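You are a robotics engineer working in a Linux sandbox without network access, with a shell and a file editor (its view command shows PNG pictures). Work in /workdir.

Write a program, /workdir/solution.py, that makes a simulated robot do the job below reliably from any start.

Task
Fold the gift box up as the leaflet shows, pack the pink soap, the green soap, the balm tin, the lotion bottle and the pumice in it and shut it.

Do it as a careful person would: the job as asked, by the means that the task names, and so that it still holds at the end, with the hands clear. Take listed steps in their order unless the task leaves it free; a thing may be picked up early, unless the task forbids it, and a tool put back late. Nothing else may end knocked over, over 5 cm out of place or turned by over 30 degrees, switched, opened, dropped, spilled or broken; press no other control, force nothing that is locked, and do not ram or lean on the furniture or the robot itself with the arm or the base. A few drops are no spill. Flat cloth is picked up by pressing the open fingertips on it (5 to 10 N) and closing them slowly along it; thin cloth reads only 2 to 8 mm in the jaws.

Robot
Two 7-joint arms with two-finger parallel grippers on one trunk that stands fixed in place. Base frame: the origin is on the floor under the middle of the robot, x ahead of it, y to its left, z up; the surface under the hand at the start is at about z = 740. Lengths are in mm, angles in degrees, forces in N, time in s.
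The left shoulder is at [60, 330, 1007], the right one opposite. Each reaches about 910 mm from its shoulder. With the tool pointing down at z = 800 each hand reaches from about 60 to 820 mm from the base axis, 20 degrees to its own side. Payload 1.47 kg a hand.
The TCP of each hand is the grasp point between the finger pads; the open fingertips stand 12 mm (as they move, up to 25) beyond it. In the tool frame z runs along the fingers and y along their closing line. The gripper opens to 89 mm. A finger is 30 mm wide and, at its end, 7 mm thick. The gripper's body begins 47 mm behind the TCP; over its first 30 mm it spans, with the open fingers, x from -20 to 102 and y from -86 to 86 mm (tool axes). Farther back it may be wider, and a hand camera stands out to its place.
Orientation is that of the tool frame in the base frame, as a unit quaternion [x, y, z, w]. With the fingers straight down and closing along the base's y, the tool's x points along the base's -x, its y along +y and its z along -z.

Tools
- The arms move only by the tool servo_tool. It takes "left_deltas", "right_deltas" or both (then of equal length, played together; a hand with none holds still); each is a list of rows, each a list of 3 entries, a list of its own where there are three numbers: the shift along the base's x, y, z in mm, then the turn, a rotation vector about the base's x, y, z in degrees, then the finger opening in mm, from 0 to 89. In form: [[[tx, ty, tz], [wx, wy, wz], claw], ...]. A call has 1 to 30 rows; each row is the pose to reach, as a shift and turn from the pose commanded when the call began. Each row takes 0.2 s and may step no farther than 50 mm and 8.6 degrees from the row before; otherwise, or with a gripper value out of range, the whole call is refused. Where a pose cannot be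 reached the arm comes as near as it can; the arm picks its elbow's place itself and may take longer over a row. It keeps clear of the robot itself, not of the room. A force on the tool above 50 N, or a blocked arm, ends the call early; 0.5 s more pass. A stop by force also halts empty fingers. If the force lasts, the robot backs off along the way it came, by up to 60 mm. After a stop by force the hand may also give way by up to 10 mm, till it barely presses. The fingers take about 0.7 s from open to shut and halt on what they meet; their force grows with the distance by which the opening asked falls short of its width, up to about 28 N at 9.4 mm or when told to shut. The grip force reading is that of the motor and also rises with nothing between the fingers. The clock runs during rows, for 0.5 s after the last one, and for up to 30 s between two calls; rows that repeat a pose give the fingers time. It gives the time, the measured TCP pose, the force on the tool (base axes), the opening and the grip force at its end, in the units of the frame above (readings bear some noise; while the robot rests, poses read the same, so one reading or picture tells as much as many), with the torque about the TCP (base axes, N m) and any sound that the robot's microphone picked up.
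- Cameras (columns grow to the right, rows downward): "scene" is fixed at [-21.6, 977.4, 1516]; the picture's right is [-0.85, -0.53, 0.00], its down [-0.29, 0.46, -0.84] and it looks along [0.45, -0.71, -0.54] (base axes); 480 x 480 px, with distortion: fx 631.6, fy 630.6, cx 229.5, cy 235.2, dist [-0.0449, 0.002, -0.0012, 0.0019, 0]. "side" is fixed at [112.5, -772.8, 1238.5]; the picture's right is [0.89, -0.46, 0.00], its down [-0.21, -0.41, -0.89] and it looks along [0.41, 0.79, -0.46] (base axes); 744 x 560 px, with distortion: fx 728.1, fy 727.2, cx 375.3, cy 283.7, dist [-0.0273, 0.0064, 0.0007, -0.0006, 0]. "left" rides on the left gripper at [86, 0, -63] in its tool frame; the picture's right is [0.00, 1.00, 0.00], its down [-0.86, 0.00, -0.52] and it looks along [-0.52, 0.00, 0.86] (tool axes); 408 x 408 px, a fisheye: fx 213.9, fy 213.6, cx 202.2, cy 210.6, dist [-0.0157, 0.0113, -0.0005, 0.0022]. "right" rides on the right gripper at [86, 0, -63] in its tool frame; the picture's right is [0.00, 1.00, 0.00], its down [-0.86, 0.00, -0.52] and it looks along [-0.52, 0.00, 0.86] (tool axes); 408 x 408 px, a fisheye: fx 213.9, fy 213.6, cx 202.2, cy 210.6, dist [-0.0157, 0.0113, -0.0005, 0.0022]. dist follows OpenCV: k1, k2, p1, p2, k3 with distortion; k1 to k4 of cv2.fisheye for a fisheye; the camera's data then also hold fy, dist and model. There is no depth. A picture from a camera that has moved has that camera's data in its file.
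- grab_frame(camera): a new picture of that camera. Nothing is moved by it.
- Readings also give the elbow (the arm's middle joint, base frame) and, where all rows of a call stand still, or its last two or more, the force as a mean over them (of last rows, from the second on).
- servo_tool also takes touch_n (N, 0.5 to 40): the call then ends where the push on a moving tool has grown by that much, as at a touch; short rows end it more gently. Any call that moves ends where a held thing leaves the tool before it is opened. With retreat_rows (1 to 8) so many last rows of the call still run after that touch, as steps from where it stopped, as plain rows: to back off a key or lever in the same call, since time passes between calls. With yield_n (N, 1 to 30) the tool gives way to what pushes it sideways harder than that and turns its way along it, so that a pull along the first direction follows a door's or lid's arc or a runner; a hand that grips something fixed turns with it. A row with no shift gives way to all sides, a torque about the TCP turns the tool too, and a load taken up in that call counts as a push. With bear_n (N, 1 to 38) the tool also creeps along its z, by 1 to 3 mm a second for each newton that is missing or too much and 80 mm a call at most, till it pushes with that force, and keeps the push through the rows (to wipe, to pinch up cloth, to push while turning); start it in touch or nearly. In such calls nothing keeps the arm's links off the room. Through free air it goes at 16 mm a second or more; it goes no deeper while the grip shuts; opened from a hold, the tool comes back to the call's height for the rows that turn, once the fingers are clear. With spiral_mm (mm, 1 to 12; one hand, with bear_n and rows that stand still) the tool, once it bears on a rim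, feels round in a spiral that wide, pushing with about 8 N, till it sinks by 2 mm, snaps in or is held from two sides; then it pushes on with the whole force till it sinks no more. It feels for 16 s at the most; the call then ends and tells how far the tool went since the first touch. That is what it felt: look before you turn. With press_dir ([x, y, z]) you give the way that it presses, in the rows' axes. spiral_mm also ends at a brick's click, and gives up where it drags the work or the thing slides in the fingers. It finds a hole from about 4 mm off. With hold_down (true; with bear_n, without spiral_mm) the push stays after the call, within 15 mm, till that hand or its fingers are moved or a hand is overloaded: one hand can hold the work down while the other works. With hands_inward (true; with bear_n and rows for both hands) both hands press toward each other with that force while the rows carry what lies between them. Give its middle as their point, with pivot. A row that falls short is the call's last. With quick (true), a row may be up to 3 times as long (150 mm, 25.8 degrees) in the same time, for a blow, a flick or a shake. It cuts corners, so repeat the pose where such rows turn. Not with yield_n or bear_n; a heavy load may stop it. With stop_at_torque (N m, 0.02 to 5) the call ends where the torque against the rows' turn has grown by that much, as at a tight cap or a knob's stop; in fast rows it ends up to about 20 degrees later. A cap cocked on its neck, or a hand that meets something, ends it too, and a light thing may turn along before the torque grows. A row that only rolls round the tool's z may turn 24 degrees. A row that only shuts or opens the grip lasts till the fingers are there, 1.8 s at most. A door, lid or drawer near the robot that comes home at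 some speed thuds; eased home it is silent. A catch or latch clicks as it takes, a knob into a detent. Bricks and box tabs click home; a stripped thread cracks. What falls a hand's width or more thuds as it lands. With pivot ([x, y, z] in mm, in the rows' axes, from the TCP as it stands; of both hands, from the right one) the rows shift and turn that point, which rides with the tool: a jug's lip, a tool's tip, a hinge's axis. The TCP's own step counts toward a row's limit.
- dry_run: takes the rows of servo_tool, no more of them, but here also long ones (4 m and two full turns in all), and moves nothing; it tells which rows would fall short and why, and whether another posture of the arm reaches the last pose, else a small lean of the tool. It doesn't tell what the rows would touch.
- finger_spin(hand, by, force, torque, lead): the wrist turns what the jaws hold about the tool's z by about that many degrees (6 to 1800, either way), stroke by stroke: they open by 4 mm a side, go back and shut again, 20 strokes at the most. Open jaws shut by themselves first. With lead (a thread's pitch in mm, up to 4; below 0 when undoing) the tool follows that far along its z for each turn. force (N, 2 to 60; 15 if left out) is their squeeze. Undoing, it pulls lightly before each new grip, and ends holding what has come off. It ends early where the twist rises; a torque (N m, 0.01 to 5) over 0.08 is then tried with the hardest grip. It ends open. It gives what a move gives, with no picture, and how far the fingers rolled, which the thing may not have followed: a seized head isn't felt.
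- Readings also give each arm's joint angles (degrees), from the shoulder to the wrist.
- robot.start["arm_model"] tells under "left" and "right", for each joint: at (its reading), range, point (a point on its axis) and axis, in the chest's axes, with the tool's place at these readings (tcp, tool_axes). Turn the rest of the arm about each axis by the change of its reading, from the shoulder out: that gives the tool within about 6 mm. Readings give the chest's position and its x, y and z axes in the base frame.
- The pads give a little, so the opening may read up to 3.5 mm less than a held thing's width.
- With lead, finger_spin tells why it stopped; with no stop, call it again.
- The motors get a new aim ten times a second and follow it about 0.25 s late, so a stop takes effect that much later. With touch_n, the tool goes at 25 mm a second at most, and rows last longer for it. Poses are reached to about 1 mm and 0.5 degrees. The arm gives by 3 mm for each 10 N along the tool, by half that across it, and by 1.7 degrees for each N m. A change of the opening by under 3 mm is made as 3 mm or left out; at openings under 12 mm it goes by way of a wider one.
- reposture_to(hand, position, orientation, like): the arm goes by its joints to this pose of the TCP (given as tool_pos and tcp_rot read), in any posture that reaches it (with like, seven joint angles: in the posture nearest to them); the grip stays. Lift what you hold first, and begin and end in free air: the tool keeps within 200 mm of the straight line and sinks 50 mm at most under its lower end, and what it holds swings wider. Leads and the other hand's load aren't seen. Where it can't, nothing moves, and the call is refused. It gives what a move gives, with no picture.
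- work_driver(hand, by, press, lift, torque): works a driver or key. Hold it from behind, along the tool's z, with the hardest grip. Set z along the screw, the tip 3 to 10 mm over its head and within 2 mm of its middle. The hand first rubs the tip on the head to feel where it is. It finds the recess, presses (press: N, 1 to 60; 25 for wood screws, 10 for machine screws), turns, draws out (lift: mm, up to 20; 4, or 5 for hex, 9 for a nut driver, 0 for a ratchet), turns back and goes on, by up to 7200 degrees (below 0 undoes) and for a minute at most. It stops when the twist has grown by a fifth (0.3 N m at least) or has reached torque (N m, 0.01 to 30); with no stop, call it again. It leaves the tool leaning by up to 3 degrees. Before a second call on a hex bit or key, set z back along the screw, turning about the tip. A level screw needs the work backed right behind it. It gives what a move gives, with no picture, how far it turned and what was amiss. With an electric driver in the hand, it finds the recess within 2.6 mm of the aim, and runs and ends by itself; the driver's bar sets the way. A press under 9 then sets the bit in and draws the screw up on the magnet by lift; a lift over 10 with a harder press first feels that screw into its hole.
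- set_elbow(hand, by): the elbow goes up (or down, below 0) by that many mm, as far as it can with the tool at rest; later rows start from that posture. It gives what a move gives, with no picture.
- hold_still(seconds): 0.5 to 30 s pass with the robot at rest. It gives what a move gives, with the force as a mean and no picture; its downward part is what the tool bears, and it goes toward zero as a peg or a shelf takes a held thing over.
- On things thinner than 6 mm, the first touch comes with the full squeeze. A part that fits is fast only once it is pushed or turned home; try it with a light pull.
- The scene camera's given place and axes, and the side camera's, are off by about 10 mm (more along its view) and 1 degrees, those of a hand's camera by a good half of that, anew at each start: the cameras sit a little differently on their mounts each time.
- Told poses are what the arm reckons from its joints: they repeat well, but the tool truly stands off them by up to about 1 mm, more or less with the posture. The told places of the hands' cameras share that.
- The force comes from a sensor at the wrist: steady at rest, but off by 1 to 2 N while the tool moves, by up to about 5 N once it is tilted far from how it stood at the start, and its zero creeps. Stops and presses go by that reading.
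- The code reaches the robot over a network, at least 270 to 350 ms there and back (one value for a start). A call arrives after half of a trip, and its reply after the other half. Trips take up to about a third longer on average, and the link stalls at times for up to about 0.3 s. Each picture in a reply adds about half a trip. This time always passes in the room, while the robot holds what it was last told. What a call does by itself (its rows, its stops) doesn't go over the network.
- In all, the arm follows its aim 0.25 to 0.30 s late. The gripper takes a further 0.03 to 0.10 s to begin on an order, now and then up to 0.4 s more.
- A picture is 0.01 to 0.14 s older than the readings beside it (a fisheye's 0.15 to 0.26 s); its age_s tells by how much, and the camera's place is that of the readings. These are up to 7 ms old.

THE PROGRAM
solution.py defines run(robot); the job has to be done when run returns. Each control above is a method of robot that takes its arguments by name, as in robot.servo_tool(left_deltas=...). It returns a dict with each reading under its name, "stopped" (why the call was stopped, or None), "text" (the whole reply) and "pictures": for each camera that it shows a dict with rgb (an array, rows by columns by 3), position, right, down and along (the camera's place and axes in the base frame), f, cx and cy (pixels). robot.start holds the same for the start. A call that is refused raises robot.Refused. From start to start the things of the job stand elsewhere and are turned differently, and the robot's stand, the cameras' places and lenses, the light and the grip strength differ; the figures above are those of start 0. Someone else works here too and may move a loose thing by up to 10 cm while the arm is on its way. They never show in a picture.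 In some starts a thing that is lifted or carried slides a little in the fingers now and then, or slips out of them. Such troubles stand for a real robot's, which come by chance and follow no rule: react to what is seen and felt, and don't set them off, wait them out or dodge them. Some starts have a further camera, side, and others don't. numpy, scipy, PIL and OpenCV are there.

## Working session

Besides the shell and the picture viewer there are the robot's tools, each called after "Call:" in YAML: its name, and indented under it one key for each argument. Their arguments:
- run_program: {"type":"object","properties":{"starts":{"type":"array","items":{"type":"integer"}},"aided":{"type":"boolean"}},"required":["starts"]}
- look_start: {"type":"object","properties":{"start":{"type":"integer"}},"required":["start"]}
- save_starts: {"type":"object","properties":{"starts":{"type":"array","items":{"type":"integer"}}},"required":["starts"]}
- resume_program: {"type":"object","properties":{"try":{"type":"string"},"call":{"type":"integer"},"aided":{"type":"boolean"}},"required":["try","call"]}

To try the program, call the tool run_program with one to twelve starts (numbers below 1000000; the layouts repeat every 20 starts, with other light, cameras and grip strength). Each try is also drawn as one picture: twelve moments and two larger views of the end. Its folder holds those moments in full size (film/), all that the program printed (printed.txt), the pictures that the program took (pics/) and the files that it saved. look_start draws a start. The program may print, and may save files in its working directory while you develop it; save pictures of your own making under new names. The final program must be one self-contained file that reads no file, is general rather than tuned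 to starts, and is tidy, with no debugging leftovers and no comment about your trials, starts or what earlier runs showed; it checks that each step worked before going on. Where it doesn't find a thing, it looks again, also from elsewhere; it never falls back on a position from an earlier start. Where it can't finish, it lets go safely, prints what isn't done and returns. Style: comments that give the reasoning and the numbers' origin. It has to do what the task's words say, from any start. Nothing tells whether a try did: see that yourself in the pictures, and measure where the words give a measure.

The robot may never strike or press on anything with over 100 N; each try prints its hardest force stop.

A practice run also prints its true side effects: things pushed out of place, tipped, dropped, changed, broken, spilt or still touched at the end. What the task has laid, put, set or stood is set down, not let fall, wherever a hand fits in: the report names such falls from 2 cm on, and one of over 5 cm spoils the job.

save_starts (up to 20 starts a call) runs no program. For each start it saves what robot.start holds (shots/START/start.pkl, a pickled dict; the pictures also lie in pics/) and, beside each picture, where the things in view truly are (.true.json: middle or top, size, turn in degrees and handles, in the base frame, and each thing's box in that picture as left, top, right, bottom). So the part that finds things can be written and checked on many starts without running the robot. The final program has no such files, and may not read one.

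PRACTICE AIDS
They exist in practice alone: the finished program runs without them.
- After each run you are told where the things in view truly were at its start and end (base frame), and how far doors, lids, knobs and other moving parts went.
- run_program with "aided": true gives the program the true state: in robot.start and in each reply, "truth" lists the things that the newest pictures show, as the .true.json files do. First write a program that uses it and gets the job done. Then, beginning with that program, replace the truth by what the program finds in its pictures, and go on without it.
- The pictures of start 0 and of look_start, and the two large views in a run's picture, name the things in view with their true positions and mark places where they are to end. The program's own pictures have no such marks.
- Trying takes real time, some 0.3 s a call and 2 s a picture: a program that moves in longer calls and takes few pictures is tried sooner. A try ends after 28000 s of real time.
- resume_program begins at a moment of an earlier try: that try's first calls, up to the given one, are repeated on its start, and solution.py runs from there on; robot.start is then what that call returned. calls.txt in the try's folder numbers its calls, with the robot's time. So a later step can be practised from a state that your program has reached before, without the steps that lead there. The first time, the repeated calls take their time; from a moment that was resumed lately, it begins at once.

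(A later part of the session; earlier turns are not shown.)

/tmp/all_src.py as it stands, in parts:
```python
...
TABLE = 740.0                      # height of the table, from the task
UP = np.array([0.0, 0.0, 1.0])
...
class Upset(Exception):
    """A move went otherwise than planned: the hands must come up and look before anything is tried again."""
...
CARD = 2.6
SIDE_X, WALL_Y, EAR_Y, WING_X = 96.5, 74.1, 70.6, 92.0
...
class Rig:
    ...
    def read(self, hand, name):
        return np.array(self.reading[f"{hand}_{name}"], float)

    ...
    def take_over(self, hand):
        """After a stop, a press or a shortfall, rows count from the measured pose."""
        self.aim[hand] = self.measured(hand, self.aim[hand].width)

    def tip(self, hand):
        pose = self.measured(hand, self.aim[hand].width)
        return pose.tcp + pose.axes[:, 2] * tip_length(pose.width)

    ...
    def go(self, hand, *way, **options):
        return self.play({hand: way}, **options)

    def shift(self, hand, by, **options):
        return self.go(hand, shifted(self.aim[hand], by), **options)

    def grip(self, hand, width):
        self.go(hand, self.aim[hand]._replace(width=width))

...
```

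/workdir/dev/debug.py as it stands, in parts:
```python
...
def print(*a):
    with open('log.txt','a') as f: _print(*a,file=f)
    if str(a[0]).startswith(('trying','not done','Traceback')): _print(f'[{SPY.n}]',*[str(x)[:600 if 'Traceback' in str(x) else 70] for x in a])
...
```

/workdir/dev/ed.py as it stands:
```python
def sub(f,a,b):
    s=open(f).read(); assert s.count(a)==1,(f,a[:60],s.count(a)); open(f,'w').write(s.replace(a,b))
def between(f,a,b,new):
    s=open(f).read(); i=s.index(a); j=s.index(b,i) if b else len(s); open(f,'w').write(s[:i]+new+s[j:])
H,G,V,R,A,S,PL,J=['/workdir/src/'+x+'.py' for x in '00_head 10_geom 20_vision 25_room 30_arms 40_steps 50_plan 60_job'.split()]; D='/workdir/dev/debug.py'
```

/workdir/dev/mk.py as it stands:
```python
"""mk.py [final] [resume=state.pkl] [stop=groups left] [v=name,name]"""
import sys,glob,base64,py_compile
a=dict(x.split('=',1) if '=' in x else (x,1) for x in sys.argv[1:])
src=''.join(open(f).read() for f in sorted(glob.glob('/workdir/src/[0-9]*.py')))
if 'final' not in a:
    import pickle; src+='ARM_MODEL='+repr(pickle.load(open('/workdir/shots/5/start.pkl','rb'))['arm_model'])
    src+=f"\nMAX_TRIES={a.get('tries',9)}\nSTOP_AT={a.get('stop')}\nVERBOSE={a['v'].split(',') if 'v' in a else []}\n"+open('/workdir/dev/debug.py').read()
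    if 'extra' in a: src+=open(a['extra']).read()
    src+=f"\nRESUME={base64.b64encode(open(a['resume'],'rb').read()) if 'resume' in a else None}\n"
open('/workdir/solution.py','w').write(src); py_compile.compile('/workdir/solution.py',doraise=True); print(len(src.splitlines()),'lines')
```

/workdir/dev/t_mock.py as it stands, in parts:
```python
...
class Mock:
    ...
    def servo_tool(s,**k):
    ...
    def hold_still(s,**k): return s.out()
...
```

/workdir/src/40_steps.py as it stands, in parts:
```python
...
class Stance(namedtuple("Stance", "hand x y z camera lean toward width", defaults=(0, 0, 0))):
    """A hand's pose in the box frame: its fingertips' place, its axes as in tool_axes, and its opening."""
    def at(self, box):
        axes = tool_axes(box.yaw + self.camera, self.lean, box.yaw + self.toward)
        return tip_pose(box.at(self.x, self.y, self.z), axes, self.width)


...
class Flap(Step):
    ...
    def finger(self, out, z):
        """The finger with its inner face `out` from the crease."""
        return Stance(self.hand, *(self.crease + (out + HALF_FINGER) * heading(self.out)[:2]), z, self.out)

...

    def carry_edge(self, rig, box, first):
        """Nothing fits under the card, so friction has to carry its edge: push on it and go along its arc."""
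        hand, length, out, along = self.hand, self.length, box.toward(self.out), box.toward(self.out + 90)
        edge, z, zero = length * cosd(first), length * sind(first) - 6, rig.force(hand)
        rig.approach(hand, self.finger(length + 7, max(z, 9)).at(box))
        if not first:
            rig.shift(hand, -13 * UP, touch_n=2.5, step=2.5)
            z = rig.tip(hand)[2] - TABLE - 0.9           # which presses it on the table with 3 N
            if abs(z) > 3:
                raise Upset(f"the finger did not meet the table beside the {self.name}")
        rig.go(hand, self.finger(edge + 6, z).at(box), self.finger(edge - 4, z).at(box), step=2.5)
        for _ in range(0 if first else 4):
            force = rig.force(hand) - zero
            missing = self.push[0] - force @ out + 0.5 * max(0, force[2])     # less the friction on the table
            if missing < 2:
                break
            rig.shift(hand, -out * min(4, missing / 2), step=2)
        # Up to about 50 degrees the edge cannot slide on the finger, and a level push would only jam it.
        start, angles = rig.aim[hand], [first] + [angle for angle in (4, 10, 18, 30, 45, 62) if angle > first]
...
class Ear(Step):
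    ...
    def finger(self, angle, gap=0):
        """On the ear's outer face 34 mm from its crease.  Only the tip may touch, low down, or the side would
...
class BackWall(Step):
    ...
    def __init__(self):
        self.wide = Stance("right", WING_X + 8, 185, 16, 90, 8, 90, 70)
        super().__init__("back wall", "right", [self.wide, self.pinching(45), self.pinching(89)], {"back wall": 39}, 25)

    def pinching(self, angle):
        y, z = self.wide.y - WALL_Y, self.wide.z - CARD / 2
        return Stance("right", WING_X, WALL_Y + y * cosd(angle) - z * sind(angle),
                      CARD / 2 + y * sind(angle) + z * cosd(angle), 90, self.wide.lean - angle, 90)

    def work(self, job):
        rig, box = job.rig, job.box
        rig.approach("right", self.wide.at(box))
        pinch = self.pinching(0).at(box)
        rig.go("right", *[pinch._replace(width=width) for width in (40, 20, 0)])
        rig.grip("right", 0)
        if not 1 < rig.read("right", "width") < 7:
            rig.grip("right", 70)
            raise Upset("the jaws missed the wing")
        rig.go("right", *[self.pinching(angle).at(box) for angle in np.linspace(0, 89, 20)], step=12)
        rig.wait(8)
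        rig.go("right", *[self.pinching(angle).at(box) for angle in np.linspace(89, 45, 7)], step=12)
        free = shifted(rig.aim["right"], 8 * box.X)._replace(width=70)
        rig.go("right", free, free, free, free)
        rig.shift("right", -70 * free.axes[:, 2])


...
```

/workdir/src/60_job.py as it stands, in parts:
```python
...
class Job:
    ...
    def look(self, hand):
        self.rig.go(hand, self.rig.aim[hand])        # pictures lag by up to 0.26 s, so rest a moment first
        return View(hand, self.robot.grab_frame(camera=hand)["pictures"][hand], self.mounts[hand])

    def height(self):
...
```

```bash
cd /workdir; grep -n -B16 -A6 "trying again" runs/064_start41/log.txt | cut -c1-230; echo ----; grep -n -B7 -A2 "did not meet" runs/064_start62/log.txt runs/064_start26/log.txt | cut -c1-230; echo; grep -n -B22 -A3 "wings did not" runs/064_start26/log.txt | cut -c1-250
```

```text
271-[351 737s]   step right back ear right
272-[352 740s]        r tip [ 82.3 107.3   7.9] F [0.3 0.3 0.8] w 0.0 e8  rbe=80 rw=44 lbe=95 lw=46 fl=103
273-[353 745s]        r tip [69.9 46.  11.9] F [-0.3  0.5  1.1] w 0.0 e19 ['touch_n'] rbe=162 rw=44 lbe=95 lw=46 fl=103
274-[355 751s]        r tip [ 82.4 107.6   8.4] F [0.2 0.2 0.9] w 0.0 e9  rbe=94 rw=44 lbe=95 lw=46 fl=103
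275-[365 767s]   parked left
276-[365 767s]   jump left 0 off 185
277-[366 771s]   see2 518/521 box [346.4 216.1] -85.1 err [-0.1 -0.6] -0.1 fl=106/103 lbe=88/95 lw=43/46 rbe=96/93 rw=47/44
278-[366 771s] == group ['back wall']
279-[366 771s]   spare 13
280-[366 771s]   carry_out
281-[367 774s]   jump left 30 off 170
282-[372 786s]   hold l tip [-30.9 -10.8   8.1] F [ 1.1  3.  12.3] w 0.0 e94
283-[375 792s]   see1 293/320 box [346.8 217.9] -85.4 err [-0.8  0.9] -0.4 fl=106/103 lbe=88/95 lw=43/46 rbe=96/93 rw=48/44
284-[375 792s]   step back wall right
285-[376 796s]        r tip [ 99.3 185.   16. ] F [0.4 0.5 0.7] w 70.0 e9  rbe=93 rw=44 lbe=95 lw=46 fl=103
286-   ~[377] stopped in row 3 (left hand): the force on the tool passed its limit at 50 N (the readings are from after the stop); the commanded pose is now the mea []
287:trying again: stopped in row 3 (left hand): the force on the tool passed its limit at 50 N (the readings are from after the stop); the commanded pose is now the measured one
288-[377 798s]   at upset l tip [-29.6 -11.6   8.5] F [ 0.4 -0.   1.2] w 0.0 e93 | r tip [ 92.3 184.9  17.4] F [-0.1 -0.3  0.7] w 3.3 e8
289-[378 799s]        r tip [ 92.3 184.9  17. ] F [0.4 0.5 0.7] w 34.1 e7  rbe=93 rw=47 lbe=95 lw=46 fl=103
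290-[378 799s]    grip 34 r tip [ 92.3 184.9  17. ] F [0.4 0.5 0.7] w 34.1 e7
291-[387 814s]   jump left 0 off 137
292-[388 816s]   see2 526/530 box [347.5 221.5] -83.2 err [-0.6 -0.4] -0.2 fl=106/103 lbe=88/95 lw=43/46 rbe=96/93 rw=49/46
293-[388 816s]   spare 2
--
309-[415 879s] == group ['packing']
310-[415 879s]   spare -5
311-[418 893s]    grip 0 l tip [-97.2   0.1  22.4] F [ 0.3 -0.1 -0.4] w 2.9 e1
312-[420 898s]    grip 34 l tip [-89.6  33.8  22.4] F [ 0.3 -0.  -0.7] w 34.1 e1
313-[428 909s]   see2 590/631 box [373.4 220.2] -86.0 err [-0.2 -0.6] -0.0 bw=39/40 fl=106/103 lbe=88/95 lw=46/46 rbe=96/93 rw=55/52
314-[428 909s]   carry_out
315-[428 909s]   step packing right
316-[430 919s]        r tip [ 19.8  30.6 140.1] F [0.7 0.4 0.5] w 88.9 e20  rbe=93 bw=40 rw=52 lbe=95 lw=46 fl=103
317-[431 920s]        r tip [ 20.   30.4 140.3] F [0.7 0.2 0.5] w 88.9 e20  rbe=93 bw=40 rw=52 lbe=95 lw=46 fl=103
318-[432 920s]   see1 130/160 box [373.  223.8] -86.7 err [-3.9 -0.7] -0.7 bw=39/40 fl=105/103 lbe=88/95 lw=46/46 rbe=96/93 rw=55/52
319-[432 920s]    inside {} {}
320-[433 926s]        r tip [462.  -11.2 188.3] F [0.4 0.3 0.5] w 88.9 e16  rbe=93 bw=40 rw=52 lbe=95 lw=46 fl=103
321-[434 927s]        r tip [461.9 -11.1 188.3] F [0.2 0.4 0.5] w 88.9 e16  rbe=93 bw=40 rw=52 lbe=95 lw=46 fl=103
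322-[435 927s]    found pink soap score 0.98 base 9.0 [ 389.1 -166.7] 124 [ 388. -167.  759.] -56.0
323-[436 932s]        r tip [391.1  -6.5  54.7] F [0.2 0.6 0.6] w 62.0 e2  rbe=93 bw=40 rw=52 lbe=95 lw=46 fl=103
324-[437 933s]        r tip [391.1  -6.5  55. ] F [0.5 0.4 0.4] w 62.0 e3  rbe=93 bw=40 rw=52 lbe=95 lw=46 fl=103
325:trying again: the pink soap is no longer where it was seen
326-[438 933s]   at upset l tip [-121.4   48.2  198.1] F [ 0.3 -0.2 -0.8] w 0.0 e2 | r tip [391.1  -6.5  55. ] F [0.5 0.4 0.4] w 62.0 e3
327-[439 938s]        r tip [ 21.   30.5 140.4] F [0.5 0.4 0.4] w 88.9 e15  rbe=93 bw=40 rw=52 lbe=95 lw=46 fl=103
328-[440 939s]        r tip [ 20.   30.1 140.1] F [0.6 0.1 0.4] w 88.9 e15  rbe=93 bw=40 rw=52 lbe=95 lw=46 fl=103
329-[441 939s]   see1 129/159 box [372.9 223.8] -86.7 err [-3.9 -0.9] -0.7 bw=39/40 fl=105/103 lbe=88/95 lw=46/46 rbe=96/93 rw=55/52
330-[441 939s]    inside {} {}
331-[442 944s]        r tip [461.8 -10.6 186.6] F [0.5 0.7 0.4] w 88.9 e22  rbe=93 bw=40 rw=52 lbe=95 lw=46 fl=103
----
runs/064_start62/log.txt-169-[218 477s]        r tip [  -1.9 -151.    45.1] F [-0.9 -6.7  9.2] w 0.0 e68  rs=83 rbe=81 rfe=82 wt=10 iw=64 ls=83 lfe=83 lbe=82
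runs/064_start62/log.txt-170-[219 478s]        r tip [   0.3 -146.6   34.7] F [ 0.2 -2.9  1.3] w 0.0 e71 ['touch_n'] rs=83 rbe=81 rfe=82 fw=4 wt=10 iw=66 ls=83 lfe=83 lbe=82
runs/064_start62/log.txt-171-[220 480s]        r tip [  -0.1 -123.6   25.6] F [ 0.3 -4.9  2.4] w 0.0 e74  rs=83 rbe=81 rfe=82 fw=2 wt=11 iw=114 ls=83 lfe=83 lbe=82
runs/064_start62/log.txt-172-[221 484s]        r tip [   0.4 -197.8   33.2] F [-0.5 -0.1  0. ] w 0.0 e67  rs=83 rbe=81 rfe=82 fw=1 wt=1 iw=58 ls=83 lfe=83 lbe=82
runs/064_start62/log.txt-173-[222 485s]        r tip [   0.4 -179.9    8.5] F [-0.6 -0.3  0.1] w 0.0 e74  rs=83 rbe=81 rfe=82 wt=1 iw=58 ls=83 lfe=83 lbe=82
runs/064_start62/log.txt-174-[223 487s]        r tip [   0.4 -152.     9.3] F [-0.4 -1.5  1.4] w 0.0 e76  rs=83 rbe=81 rfe=82 wt=3 iw=71 ls=83 lfe=83 lbe=82
runs/064_start62/log.txt-175-[224 488s]        r tip [   0.8 -151.9    6.9] F [ 0.  -1.  -0.4] w 0.0 e76 ['touch_n'] rs=83 rbe=81 rfe=82 fw=1 wt=2 iw=72 ls=83 lfe=83 lbe=82
runs/064_start62/log.txt:176:trying again: the finger did not meet the table beside the front wall
runs/064_start62/log.txt-177-[224 488s]   at upset l tip [ 0.9 54.6 10.3] F [ 0.   6.1 28.5] w 0.0 e130 | r tip [   0.8 -151.9    6.9] F [ 0.  -1.  -0.4] w 0.0 e76
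runs/064_start62/log.txt-178-[234 509s]   see2 534/536 box [470.  166.2] -75.0 err [-0.2  0. ] -0.0 wt=4/1 iw=58/58 ls=84/83 lfe=81/83 lbe=87/82 rs=87/83 rfe=81/82 rbe=87/81
--
runs/064_start26/log.txt-156-[206 455s]        r tip [   0.6 -151.3   41.4] F [ 0.2 -3.7  1.5] w 0.0 e97  rs=83 fw=6 rfe=81 wt=13 rbe=84 iw=54 ls=83 lfe=81 lbe=80
runs/064_start26/log.txt-157-[207 456s]        r tip [  -0.  -147.1   34.8] F [ 0.7 -3.   1.4] w 0.0 e97 ['touch_n'] rs=83 fw=6 rfe=81 wt=12 rbe=84 iw=60 ls=83 lfe=81 lbe=80
runs/064_start26/log.txt-158-[208 458s]        r tip [   1.  -124.    25.3] F [ 1.7 -4.5  1.7] w 0.0 e96  rs=83 fw=3 rfe=81 wt=12 rbe=84 iw=114 ls=83 lfe=81 lbe=80
runs/064_start26/log.txt-159-[209 462s]        r tip [   1.  -197.2   33.6] F [ 0.3  1.  -0.1] w 0.0 e98  rs=83 rfe=81 wt=1 rbe=84 iw=58 ls=83 lfe=81 lbe=80
runs/064_start26/log.txt-160-[210 463s]        r tip [   0.6 -179.3    8.4] F [ 0.   0.5 -0.6] w 0.0 e102  rs=83 rfe=81 wt=1 rbe=84 iw=58 ls=83 lfe=81 lbe=80
runs/064_start26/log.txt-161-[211 464s]        r tip [   0.8 -151.8    9.2] F [ 0.7 -0.8  1.1] w 0.0 e101  rs=83 rfe=81 wt=3 rbe=84 iw=72 ls=83 lfe=81 lbe=80
runs/064_start26/log.txt-162-[212 466s]        r tip [   0.7 -151.4    6.5] F [ 0.7  0.2 -0.5] w 0.0 e101 ['touch_n'] rs=83 fw=2 rfe=81 wt=2 rbe=84 iw=71 ls=83 lfe=81 lbe=80
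runs/064_start26/log.txt:163:trying again: the finger did not meet the table beside the front wall
runs/064_start26/log.txt-164-[212 466s]   at upset l tip [ 0.6 53.6  9.6] F [ 0.3  6.6 29.2] w 0.0 e138 | r tip [   0.7 -151.4    6.5] F [ 0.7  0.2 -0.5] w 0.0 e101
runs/064_start26/log.txt-165-[222 486s]   see2 502/509 box [451.6 242.9] -64.8 err [ 0.8 -0.8] 0.2 wt=4/1 iw=58/57 ls=86/83 lfe=83/81 lbe=81/80 rs=86/83 rfe=80/81 rbe=88/84

402-[504 1090s]        r tip [ 19.1  30.  139.7] F [ 0.4  0.7 -0.7] w 88.8 e33  bw=40 rbe=96 lbe=94 lw=45 rw=51 fl=103
403-[505 1091s]        r tip [ 19.2  29.9 139.7] F [ 0.2  0.7 -0.6] w 88.8 e33  bw=40 rbe=96 lbe=94 lw=45 rw=51 fl=103
404-[506 1091s]   see1 130/156 box [362.7 182.5] -85.7 err [-2.5 -0.1] -0.7 bw=40/40 fl=105/103 lbe=97/94 lw=46/45 rbe=96/96 rw=49/51
405-[506 1091s]    inside {'lot': [31.0, 33.0], 'gre': [-2.0, -24.0], 'pin': [-56.0, -24.0], 'pum': [54.0, -26.0], 'bal': [-49.0, 34.0]} {'pin': ([-58.0, -24.0, 13.0], -90), 'gre': ([-2.0, -25.0, 13.0], -90), 'bal': ([-49.0, 34.0, 12.0], -33), 'lot':
406-[515 1109s]   see2 613/621 box [361.4 178.8] -85.3 err [ 1.1 -1.7] -0.3 bw=40/40 fl=105/103 lbe=97/94 lw=46/45 rbe=96/96 rw=53/51
407-[515 1109s] == group ['lid']
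408-[515 1109s]   spare 18
409-[515 1109s]   carry_out
410-[515 1109s]   step lid right
411-[516 1112s]        l tip [-151.3  180.   199. ] F [-0.7  0.2 -0.1] w 0.0 e1  bw=40 rbe=96 lbe=94 lw=45 rw=51 fl=103
412-[516 1112s]   jump left 30 off 126
413-[518 1118s]        l tip [-149.3  178.5  103.7] F [-0.9  0.1  0.3] w 0.0 e127  bw=40 rbe=96 lbe=94 lw=45 rw=51 fl=103
414-[519 1120s]        r tip [150.  178.7 198.1] F [-0.3  1.2 -1. ] w 0.0 e87  bw=40 rbe=96 lbe=94 lw=45 rw=51 fl=103
415-[519 1120s]   jump right 30 off 170
416-[521 1125s]        r tip [150.9 179.1 104.1] F [-0.   1.1 -0.7] w 0.0 e104  bw=40 rbe=96 lbe=94 lw=45 rw=51 fl=103
417-[522 1127s]        l tip [-106.9  169.6  114.4] F [-5.  -0.9  1.4] w 0.0 e115 | r tip [108.7 171.7 114. ] F [ 4.9  1.5 -0.8] w 0.0 e98  bw=40 rbe=96 lbe=94 lw=89 rw=94 fl=103
418-[524 1135s]        l tip [-105.8   -3.1  115.5] F [-4.5  0.7  1.4] w 0.0 e180 | r tip [107.4  -2.3 116.3] F [ 3.6  1.7 -0.8] w 0.0 e75  bw=75 rbe=96 lbe=94 lw=96 li=26 rw=92 fl=103
419-[525 1140s]        l tip [-104.3  -48.6   58.3] F [-2.7  0.1  0.7] w 0.0 e283 | r tip [105.2 -48.7  58.3] F [ 1.8  1.1 -0.3] w 0.0 e85  bw=75 rbe=96 lbe=95 lw=92 li=26 rw=90 fl=103
420-[526 1142s]        l tip [-139.2  -49.4   58. ] F [-0.7  0.1  0.3] w 0.0 e304 | r tip [140.2 -48.2  58.4] F [ 0.1  1.  -0.8] w 0.0 e69  bw=75 rbe=96 lbe=94 lw=92 li=26 rw=90 fl=103
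421-[535 1157s]   parked left
422-[535 1157s]   jump left 0 off 325
423-[536 1161s]   see2 560/593 box [338.4 175.8] -86.1 err [ 1.1 -1.7] -0.1 bw=48/43 li=13/20 fl=105/103 lbe=97/94 lw=88/56 rbe=96/96 rw=88/54
424:trying again: the wings did not go in
425-[536 1161s]   at upset l tip [-339.8   64.9  230.5] F [-0.7  0.   0.1] w 0.0 e1 | r tip [123.   34.7 170.4] F [ 0.4  1.  -0.9] w 0.0 e38
426-[544 1172s]   see2 654/676 box [338.2 176.2] -85.8 err [ 0.7 -1.9] 0.2 bw=47/43 li=14/20 fl=106/103 lbe=97/94 lw=88/56 rbe=96/96 rw=88/54
427-[544 1172s]   spare -4
```

```bash
cd /workdir; ls runs/064_start41 | head -40; sed -n 365,380p runs/064_start41/calls.txt | cut -c1-300; grep -l "passed its limit" runs/0[4-6]*/log.txt; grep -B6 -A2 "passed its limit" runs/0[56]*_start20/log.txt | cut -c1-250
```

```text
calls.txt
film
film.png
log.txt
pics
printed.txt
solution.py
state_029.pkl
state_070.pkl
state_124.pkl
state_137.pkl
state_171.pkl
state_184.pkl
state_248.pkl
state_262.pkl
state_325.pkl
state_366.pkl
state_388.pkl
state_415.pkl
state_428.pkl
state_438.pkl
state_456.pkl
state_474.pkl
state_492.pkl
state_510.pkl
state_527.pkl
state_539.pkl
365 766.8 s servo_tool
366 770.7 s reposture_to
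367 774.3 s servo_tool
368 776.6 s reposture_to
369 778.5 s servo_tool
370 781.3 s servo_tool
371 783.2 s servo_tool
372 785.7 s servo_tool
373 790.7 s servo_tool
374 792.3 s servo_tool
375 792.6 s grab_frame
376 795.6 s servo_tool
377 797.6 s servo_tool
378 799.1 s servo_tool
379 800.9 s servo_tool
380 803.4 s servo_tool
runs/046_start0/log.txt
runs/047_start0/log.txt
runs/049_start6/log.txt
runs/049_start7/log.txt
runs/056_start20/log.txt
runs/062_start48/log.txt
runs/064_start41/log.txt
[359 768s]   carry_out
[360 770s]   jump left 30 off 158
[365 782s]   hold l tip [-30.4  -9.    8. ] F [ 0.1  0.6 20.4] w 0.0 e92
[368 787s]   see1 242/246 box [398.5 154.3] -85.2 err [0.7 0.4] -0.2 fl=101/99 lbe=96/94 lw=46/46 rbe=96/92 rw=47/46
[368 787s]   step back wall right
[369 790s]        r tip [ 99.7 184.6  17.4] F [-0.3 -0.1  0.1] w 69.9 e6  lbe=94 lw=46 fl=99 rbe=92 rw=46
   ~[370] stopped in row 3 (left hand): the force on the tool passed its limit at 50 N (the readings are from after the stop); the commanded pose is now the mea []
trying again: stopped in row 3 (left hand): the force on the tool passed its limit at 50 N (the readings are from after the stop); the commanded pose is now the measured one
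[370 792s]   at upset l tip [-32.  -11.7   8.4] F [-1.2 -0.6  3.3] w 0.0 e91 | r tip [ 89.2 184.1  18.9] F [-0.3  0.4  0.7] w 3.2 e6
[371 793s]        r tip [ 89.6 184.7  18.5] F [ 0.   0.3 -0.1] w 34.1 e7  lbe=94 lw=46 fl=99 rbe=92 rw=52
```

```bash
cd /workdir; cat > solution.py <<'EOF'
import numpy as np
def run(robot):
    def show(t,o): print(t,o['stopped'] and o['stopped'][:60],'L',o['left_tool_pos'],o['left_contact_force'],o['left_torque'],'R',o['right_tool_pos'],o['right_contact_force'],o['right_width'],o['right_gripper_force'],[ (x['name'][9:],x.get('now'),x['centre'],x.get('yaw')) for x in o.get('truth',[]) if x['name'] in ('gift box','gift box right lid wing')])
    show('start',robot.start); print(robot.start['left_joint angles'],robot.start['left_elbow'])
    first=[-0.64,7.97,0]
    for w in (40,30,20,14,0,0):
        o=robot.servo_tool(right_deltas=[[first,[0,0,0],w]]); first=[0,0,0]; show(w,o)
        if o['stopped']: break
EOF
```

```text
(no output)
```

Call:
resume_program:
  try: "064_start41"
  call: 376
  aided: true

```text
start 41: the program ran to its end; ended at 803 s after 6 calls; force stops 0; side effects: gift box is still touched; gift box right dust is still touched; picture: runs/065_start41/film.png
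truly, at the start (base frame, mm): gift box middle [415.0, 181.0, 741.0], turned -68.0 degrees; pink soap middle [388.0, -167.0, 759.0], turned -56.0 degrees; gift box inside top [416.0, 182.0, 743.0], turned -68.0 degrees; green soap middle [521.0, -222.0, 759.0], turned -56.0 degrees; balm tin middle [451.0, -270.0, 758.0], turned -56.0 degrees; lotion bottle middle [457.0, -127.0, 759.0], turned -56.0 degrees; pumice middle [526.0, -86.0, 759.0], turned -56.0 degrees; gift box right side middle [459.0, 69.0, 741.0], turned to 0.0 degrees (shut 90.0, open 0.0); gift box right back ear middle [550.0, 105.0, 741.0], turned to 0.0 degrees (shut 90.0, open 0.0); gift box back wall middle [506.0, 217.0, 741.0], turned to -0.0 degrees (shut 90.0, open 0.0); gift box right front ear middle [366.0, 32.0, 741.0], turned to -0.0 degrees (shut 90.0, open 0.0); gift box front wall middle [323.0, 145.0, 741.0], turned to -0.0 degrees (shut 90.0, open 0.0); gift box fittings board middle [502.0, -175.0, 744.0], turned -56.0 degrees; gift box wall top middle [298.0, 135.0, 741.0], turned to -0.0 degrees (shut 90.0, open 0.0); gift box inner wall middle [273.0, 125.0, 741.0], turned to 0.0 degrees (shut 90.0, open 0.0); gift box right lid wing middle [636.0, 150.0, 741.0], turned to 0.0 degrees (shut 90.0, open 0.0)
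truly, at the end (base frame, mm): gift box middle [346.0, 217.0, 741.0], turned -84.0 degrees; pink soap middle [388.0, -167.0, 759.0], turned -56.0 degrees; gift box inside top [347.0, 217.0, 743.0], turned -84.0 degrees; green soap middle [521.0, -222.0, 759.0], turned -56.0 degrees; balm tin middle [451.0, -270.0, 758.0], turned -56.0 degrees; lotion bottle middle [457.0, -127.0, 759.0], turned -56.0 degrees; pumice middle [526.0, -86.0, 759.0], turned -56.0 degrees; gift box right lid wing middle [548.0, 144.0, 760.0], turned to 89.3 degrees (shut 90.0, open 0.0); gift box left side middle [336.0, 313.0, 766.0], turned to 89.4 degrees (shut 90.0, open 0.0); gift box left front ear middle [269.0, 277.0, 766.0], turned to 89.6 degrees (shut 90.0, open 0.0); gift box inner wall middle [279.0, 210.0, 767.0], turned to 97.1 degrees (shut 90.0, open 0.0); gift box wall top middle [275.0, 210.0, 790.0], turned to 82.0 degrees (shut 90.0, open 0.0); gift box front wall middle [272.0, 210.0, 766.0], turned to 89.4 degrees (shut 90.0, open 0.0); gift box left back ear middle [407.0, 293.0, 766.0], turned to 95.2 degrees (shut 90.0, open 0.0); gift box lid middle [536.0, 235.0, 742.0], turned to 0.2 degrees (shut 90.0, open 0.0); gift box lid flap middle [600.0, 241.0, 761.0], turned to 103.2 degrees (shut 90.0, open 0.0)
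truly, parts that move: gift box right side turns from 90 (shut) to 0 (open) degrees: 0 at the start, 0 to 139.1 on the way, 88.8 at the end; gift box right back ear turns from 90 (shut) to 0 (open) degrees: 0 at the start, -9.6 to 162.6 on the way, 93.4 at the end; gift box back wall turns from 90 (shut) to 0 (open) degrees: -0 at the start, -0.2 to 0.3 on the way, 0 at the end; gift box right front ear turns from 90 (shut) to 0 (open) degrees: -0 at the start, -9.6 to 158.4 on the way, 89.6 at the end; gift box front wall turns from 90 (shut) to 0 (open) degrees: -0 at the start, -0.2 to 90.7 on the way, 89.4 at the end; gift box wall top turns from 90 (shut) to 0 (open) degrees: -0 at the start, -0 to 83.4 on the way, 82 at the end; gift box inner wall turns from 90 (shut) to 0 (open) degrees: 0 at the start, 0 to 126.3 on the way, 97.1 at the end; gift box right lid wing turns from 90 (shut) to 0 (open) degrees: 0 at the start, 0 to 89.3 on the way, 89.3 at the end
start None L [332.2, 253.6, 770.5] [2.2, 0.7, 13.2] [0.13, -0.02, -0.04] R [541.7, 133.8, 776.1] [0.5, -0.4, 0.7] 70.0 0.1 [('', None, [346.0, 217.0, 741.0], -85.0), ('right lid wing', 43.7, [549.0, 129.0, 754.0], None)]
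[64.7, -19.6, -66.0, 170.2, 3.1, 16.5, 92.0] [70.0, 421.1, 1290.1]
40 None L [331.8, 253.8, 770.3] [1.2, -0.9, 12.8] [0.14, 0.04, -0.03] R [541.8, 141.3, 777.4] [1.3, -2.8, 1.9] 40.7 1.7 [('', None, [346.0, 217.0, 741.0], -84.0), ('right lid wing', 54.3, [550.0, 135.0, 756.0], None)]
30 None L [331.8, 253.9, 770.3] [-1.0, 0.0, 18.8] [0.21, 0.09, -0.02] R [541.6, 141.6, 776.9] [1.3, -2.6, 1.9] 30.4 1.5 [('', None, [346.0, 217.0, 741.0], -84.0), ('right lid wing', 63.3, [550.0, 138.0, 758.0], None)]
20 None L [331.8, 253.9, 770.3] [-1.0, 0.0, 18.8] [0.22, 0.08, -0.01] R [541.4, 141.5, 776.9] [1.0, -3.1, 2.1] 20.9 1.4 [('', None, [346.0, 217.0, 741.0], -84.0), ('right lid wing', 70.9, [549.0, 140.0, 759.0], None)]
14 None L [331.8, 253.9, 770.3] [-0.9, 0.0, 18.8] [0.23, 0.08, -0.01] R [541.3, 141.6, 776.9] [1.4, -2.8, 2.0] 14.1 1.2 [('', None, [346.0, 217.0, 741.0], -84.0), ('right lid wing', 75.9, [549.0, 141.0, 759.0], None)]
0 None L [331.8, 253.6, 770.3] [-0.9, -0.8, 18.5] [0.19, 0.07, -0.04] R [539.9, 143.4, 777.2] [0.8, 2.4, 1.8] 3.3 24.4 [('', None, [346.0, 217.0, 741.0], -84.0), ('right lid wing', 89.3, [548.0, 144.0, 760.0], None)]
0 None L [331.8, 253.6, 770.3] [-0.8, -1.0, 18.4] [0.2, 0.07, -0.04] R [539.8, 143.1, 777.1] [0.4, 2.2, 2.0] 3.3 24.7 [('', None, [346.0, 217.0, 741.0], -84.0), ('right lid wing', 89.3, [548.0, 144.0, 760.0], None)]
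```

```bash
cd /workdir; cat > solution.py <<'EOF'
import numpy as np
def run(robot):
    def show(t,o): print(t,o['stopped'] and o['stopped'][:60],'L',o['left_tool_pos'],o['left_contact_force'],o['left_torque'],o['left_joint angles'],'R',o['right_tool_pos'],o['right_contact_force'],o['right_width'],o['right_gripper_force'],[ (x['name'][9:],x.get('now'),x['centre'],x.get('yaw')) for x in o.get('truth',[]) if x['name'] in ('gift box','gift box right lid wing')])
    first=[-0.64,7.97,0]
    o=robot.servo_tool(right_deltas=[[first,[0,0,0],w] for w in (40,20,0)]); show(0,o); print(o['text'][:600])
    o=robot.hold_still(seconds=1); show(0,o)
EOF
```

```text
(no output)
```

Call:
resume_program:
  try: "064_start41"
  call: 376
  aided: true

```text
start 41: the program ran to its end; ended at 801 s after 2 calls; force stops 0; side effects: gift box is still touched; gift box right dust is still touched; picture: runs/066_start41/film.png
truly, at the start (base frame, mm): gift box middle [415.0, 181.0, 741.0], turned -68.0 degrees; pink soap middle [388.0, -167.0, 759.0], turned -56.0 degrees; gift box inside top [416.0, 182.0, 743.0], turned -68.0 degrees; green soap middle [521.0, -222.0, 759.0], turned -56.0 degrees; balm tin middle [451.0, -270.0, 758.0], turned -56.0 degrees; lotion bottle middle [457.0, -127.0, 759.0], turned -56.0 degrees; pumice middle [526.0, -86.0, 759.0], turned -56.0 degrees; gift box right side middle [459.0, 69.0, 741.0], turned to 0.0 degrees (shut 90.0, open 0.0); gift box right back ear middle [550.0, 105.0, 741.0], turned to 0.0 degrees (shut 90.0, open 0.0); gift box back wall middle [506.0, 217.0, 741.0], turned to -0.0 degrees (shut 90.0, open 0.0); gift box right front ear middle [366.0, 32.0, 741.0], turned to -0.0 degrees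 (shut 90.0, open 0.0); gift box front wall middle [323.0, 145.0, 741.0], turned to -0.0 degrees (shut 90.0, open 0.0); gift box fittings board middle [502.0, -175.0, 744.0], turned -56.0 degrees; gift box wall top middle [298.0, 135.0, 741.0], turned to -0.0 degrees (shut 90.0, open 0.0); gift box inner wall middle [273.0, 125.0, 741.0], turned to 0.0 degrees (shut 90.0, open 0.0); gift box right lid wing middle [636.0, 150.0, 741.0], turned to 0.0 degrees (shut 90.0, open 0.0)
truly, at the end (base frame, mm): gift box middle [346.0, 217.0, 741.0], turned -85.0 degrees; pink soap middle [388.0, -167.0, 759.0], turned -56.0 degrees; green soap middle [521.0, -222.0, 759.0], turned -56.0 degrees; balm tin middle [451.0, -270.0, 758.0], turned -56.0 degrees; lotion bottle middle [457.0, -127.0, 759.0], turned -56.0 degrees; pumice middle [526.0, -86.0, 759.0], turned -56.0 degrees; gift box right lid wing middle [548.0, 144.0, 760.0], turned to 89.2 degrees (shut 90.0, open 0.0); gift box left side middle [337.0, 313.0, 766.0], turned to 89.4 degrees (shut 90.0, open 0.0); gift box inner wall middle [279.0, 211.0, 767.0], turned to 97.1 degrees (shut 90.0, open 0.0); gift box wall top middle [275.0, 210.0, 790.0], turned to 82.0 degrees (shut 90.0, open 0.0); gift box front wall middle [272.0, 210.0, 766.0], turned to 89.4 degrees (shut 90.0, open 0.0); gift box left back ear middle [407.0, 293.0, 766.0], turned to 95.2 degrees (shut 90.0, open 0.0); gift box lid middle [536.0, 235.0, 742.0], turned to -0.0 degrees (shut 90.0, open 0.0); gift box lid flap middle [600.0, 241.0, 761.0], turned to 103.2 degrees (shut 90.0, open 0.0); gift box back wall middle [444.0, 226.0, 741.0], turned to 0.0 degrees (shut 90.0, open 0.0); gift box right back ear middle [421.0, 154.0, 766.0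], turned to 93.4 degrees (shut 90.0, open 0.0)
truly, parts that move: gift box right side turns from 90 (shut) to 0 (open) degrees: 0 at the start, 0 to 0 on the way, 0 at the end; gift box right back ear turns from 90 (shut) to 0 (open) degrees: 0 at the start, 0 to 93.4 on the way, 93.4 at the end; gift box back wall turns from 90 (shut) to 0 (open) degrees: -0 at the start, -0 to -0 on the way, 0 at the end; gift box right front ear turns from 90 (shut) to 0 (open) degrees: -0 at the start, -0 to -0 on the way, -0 at the end; gift box front wall turns from 90 (shut) to 0 (open) degrees: -0 at the start, -0 to 89.4 on the way, 89.4 at the end; gift box wall top turns from 90 (shut) to 0 (open) degrees: -0 at the start, -0 to 82 on the way, 82 at the end; gift box inner wall turns from 90 (shut) to 0 (open) degrees: 0 at the start, 0 to 97.1 on the way, 97.1 at the end; gift box right lid wing turns from 90 (shut) to 0 (open) degrees: 0 at the start, 0 to 89.2 on the way, 89.2 at the end
0 None L [331.7, 253.7, 770.4] [0.5, 0.0, 14.7] [0.17, 0.01, -0.04] [64.5, -19.6, -65.7, 170.2, 3.4, 16.7, 91.7] R [540.4, 143.4, 777.2] [-0.6, 2.5, 2.2] 3.3 24.7 [('', None, [346.0, 217.0, 741.0], -85.0), ('right lid wing', 89.2, [548.0, 144.0, 760.0], None)]
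time: 798.8
left_tool_pos: [331.7, 253.7, 770.4]
left_tcp_rot: [0.665, 0.728, -0.111, 0.119]
left_contact_force: [0.5, 0.0, 14.7]
left_mean force: [-0.65, -0.36, 17.77]
left_still pressing with: 18
left_torque: [0.17, 0.01, -0.04]
left_width: 0.0
left_gripper_force: 22.2
left_joint angles: [64.5, -19.6, -65.7, 170.2, 3.4, 16.7, 91.7]
left_elbow: [70.0, 421.1, 1290.1]
right_tool_pos: [540.4, 143.4, 777.2]
right_tcp_rot: [0.996, 0.046, -0.073, -0.001]
right_contact_force: [-0.6, 2.5, 2.2]
right_mean force: [-0.05, 1.36, 2.28]
right_torque: [0.18, 0.2, 0.28]
right_width: 3.3
right_gripper_force: 
0 None L [331.7, 253.6, 770.4] [0.8, -0.4, 14.5] [0.17, 0.03, -0.03] [64.4, -19.6, -65.6, 170.2, 3.6, 16.7, 91.6] R [540.4, 143.2, 777.2] [-1.2, 1.7, 2.9] 3.3 24.6 [('', None, [346.0, 217.0, 741.0], -85.0), ('right lid wing', 89.2, [548.0, 144.0, 760.0], None)]
```

```bash
cd /workdir; cp -r src dev/src_bak_1400; python3 - <<'EOF'
exec(open('dev/ed.py').read())
sub(J,'''        self.rig.go(hand, self.rig.aim[hand])        # pictures lag by up to 0.26 s, so rest a moment first
''','''        self.rig.go(hand, self.rig.aim[hand])        # pictures lag by up to 0.26 s, so rest a moment first
        self.rig.take_over(hand)                     # in free air, this drops the offset that a press has left
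''')
sub(S,'''        if not first:
            rig.shift(hand, -13 * UP, touch_n=2.5, step=2.5)
            z = rig.tip(hand)[2] - TABLE - 0.9           # which presses it on the table with 3 N
            if abs(z) > 3:
                raise Upset(f"the finger did not meet the table beside the {self.name}")
''','''        if not first:
            z = self.feel_table(rig, box) - 0.9          # which presses it on the table with 3 N
''')
sub(S,'''    def carry_edge(self, rig, box, first):
''','''    def feel_table(self, rig, box):
        """Lower the finger beside the edge and return the height at which it touches."""
        for limit in (2, 2, 4):                      # card that rubs on the finger may end the way down early
            rig.go(self.hand, self.finger(self.length + 7, -4).at(box), touch_n=2.5, step=2.5)
            height = rig.tip(self.hand)[2] - TABLE
            if -2 < height < limit:
                return height
        raise Upset(f"the finger did not meet the table beside the {self.name}")

    def carry_edge(self, rig, box, first):
''')
sub(S,'''        self.wide = Stance("right", WING_X + 8, 185, 16, 90, 8, 90, 70)
''','''        self.wide = Stance("right", WING_X + 20, 185, 9, 90, 8, 90, 46)
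''')
sub(S,'''        y, z = self.wide.y - WALL_Y, self.wide.z - CARD / 2
''','''        """The shut jaws on the wing, their tips 16 mm above the table while the back wall lies flat."""
        y, z = self.wide.y - WALL_Y, 16 - CARD / 2
''')
sub(S,'''        pinch = self.pinching(0).at(box)
        rig.go("right", *[pinch._replace(width=width) for width in (40, 20, 0)])
        rig.grip("right", 0)
''','''        # The outer finger rises with the wing's edge as it pushes that in, since a level push would jam it.
        rig.go("right", self.wide._replace(x=WING_X + 7).at(box),
               self.pinching(0)._replace(width=self.wide.width).at(box), step=3)
        rig.go("right", *[self.pinching(0).at(box)._replace(width=width) for width in (36, 26, 16)])
        rig.grip("right", 0)
''')
EOF
python3 - <<'EOF'
import re,glob
import numpy as np
z=[]
for f in glob.glob('/workdir/runs/06[14]_*/log.txt'):
    L=open(f).read().splitlines()
    for i,l in enumerate(L):
        m=re.search(r"[lr] tip \[\s*(\S+)\s+(\S+)\s+(\S+?)\s*\].*touch_n",l)
        if m and float(m[3])<5 and 'front ear' not in ' '.join(L[i-3:i]): z.append(float(m[3]))
print(np.sort(z))
EOF
```

```text
[-1.  -0.7  0.1  0.2  0.3  0.3  0.4  0.4  0.4  0.5  0.5  0.5  0.5  0.5
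  0.5  0.6  0.6  0.6  0.6  0.6  0.6  0.6  0.6  0.6  0.7  0.7  0.7  0.7
  0.7  0.7  0.7  0.7  0.7  0.7  0.7  0.7  0.7  0.8  0.8  0.8  0.8  0.8
  0.8  0.8  0.8  0.8  0.8  0.9  0.9  0.9  0.9  0.9  0.9  0.9  0.9  0.9
  0.9  0.9  0.9  1.   1.   1.   1.   1.   1.   1.   1.   1.   1.   1.
  1.   1.1  1.1  1.1  1.1  1.1  1.1  1.1  1.1  1.1  1.1  1.2  1.2  1.2
  1.2  1.2  1.2  1.2  1.2  1.2  1.2  1.3  1.3  1.4  1.4  1.4  1.5  1.6
  1.6  1.9  2.7  2.7  2.8  2.8  2.8  2.9  2.9  3.   3.   3.   3.1  3.1
  3.3  3.4  3.5  3.5  3.6  3.7  3.7  3.7  3.8  3.8  3.8  3.9  3.9  3.9
  3.9  4.   4.   4.1  4.1  4.2  4.2  4.2  4.2  4.3  4.3  4.3  4.3  4.3
  4.3  4.4  4.4  4.4  4.5  4.5  4.5  4.6  4.6  4.6  4.7  4.7  4.7  4.8
  4.8  4.8  4.9  4.9]
```

```bash
cd /workdir; python3 dev/mk.py v=all tries=4
```

```text
1749 lines
```

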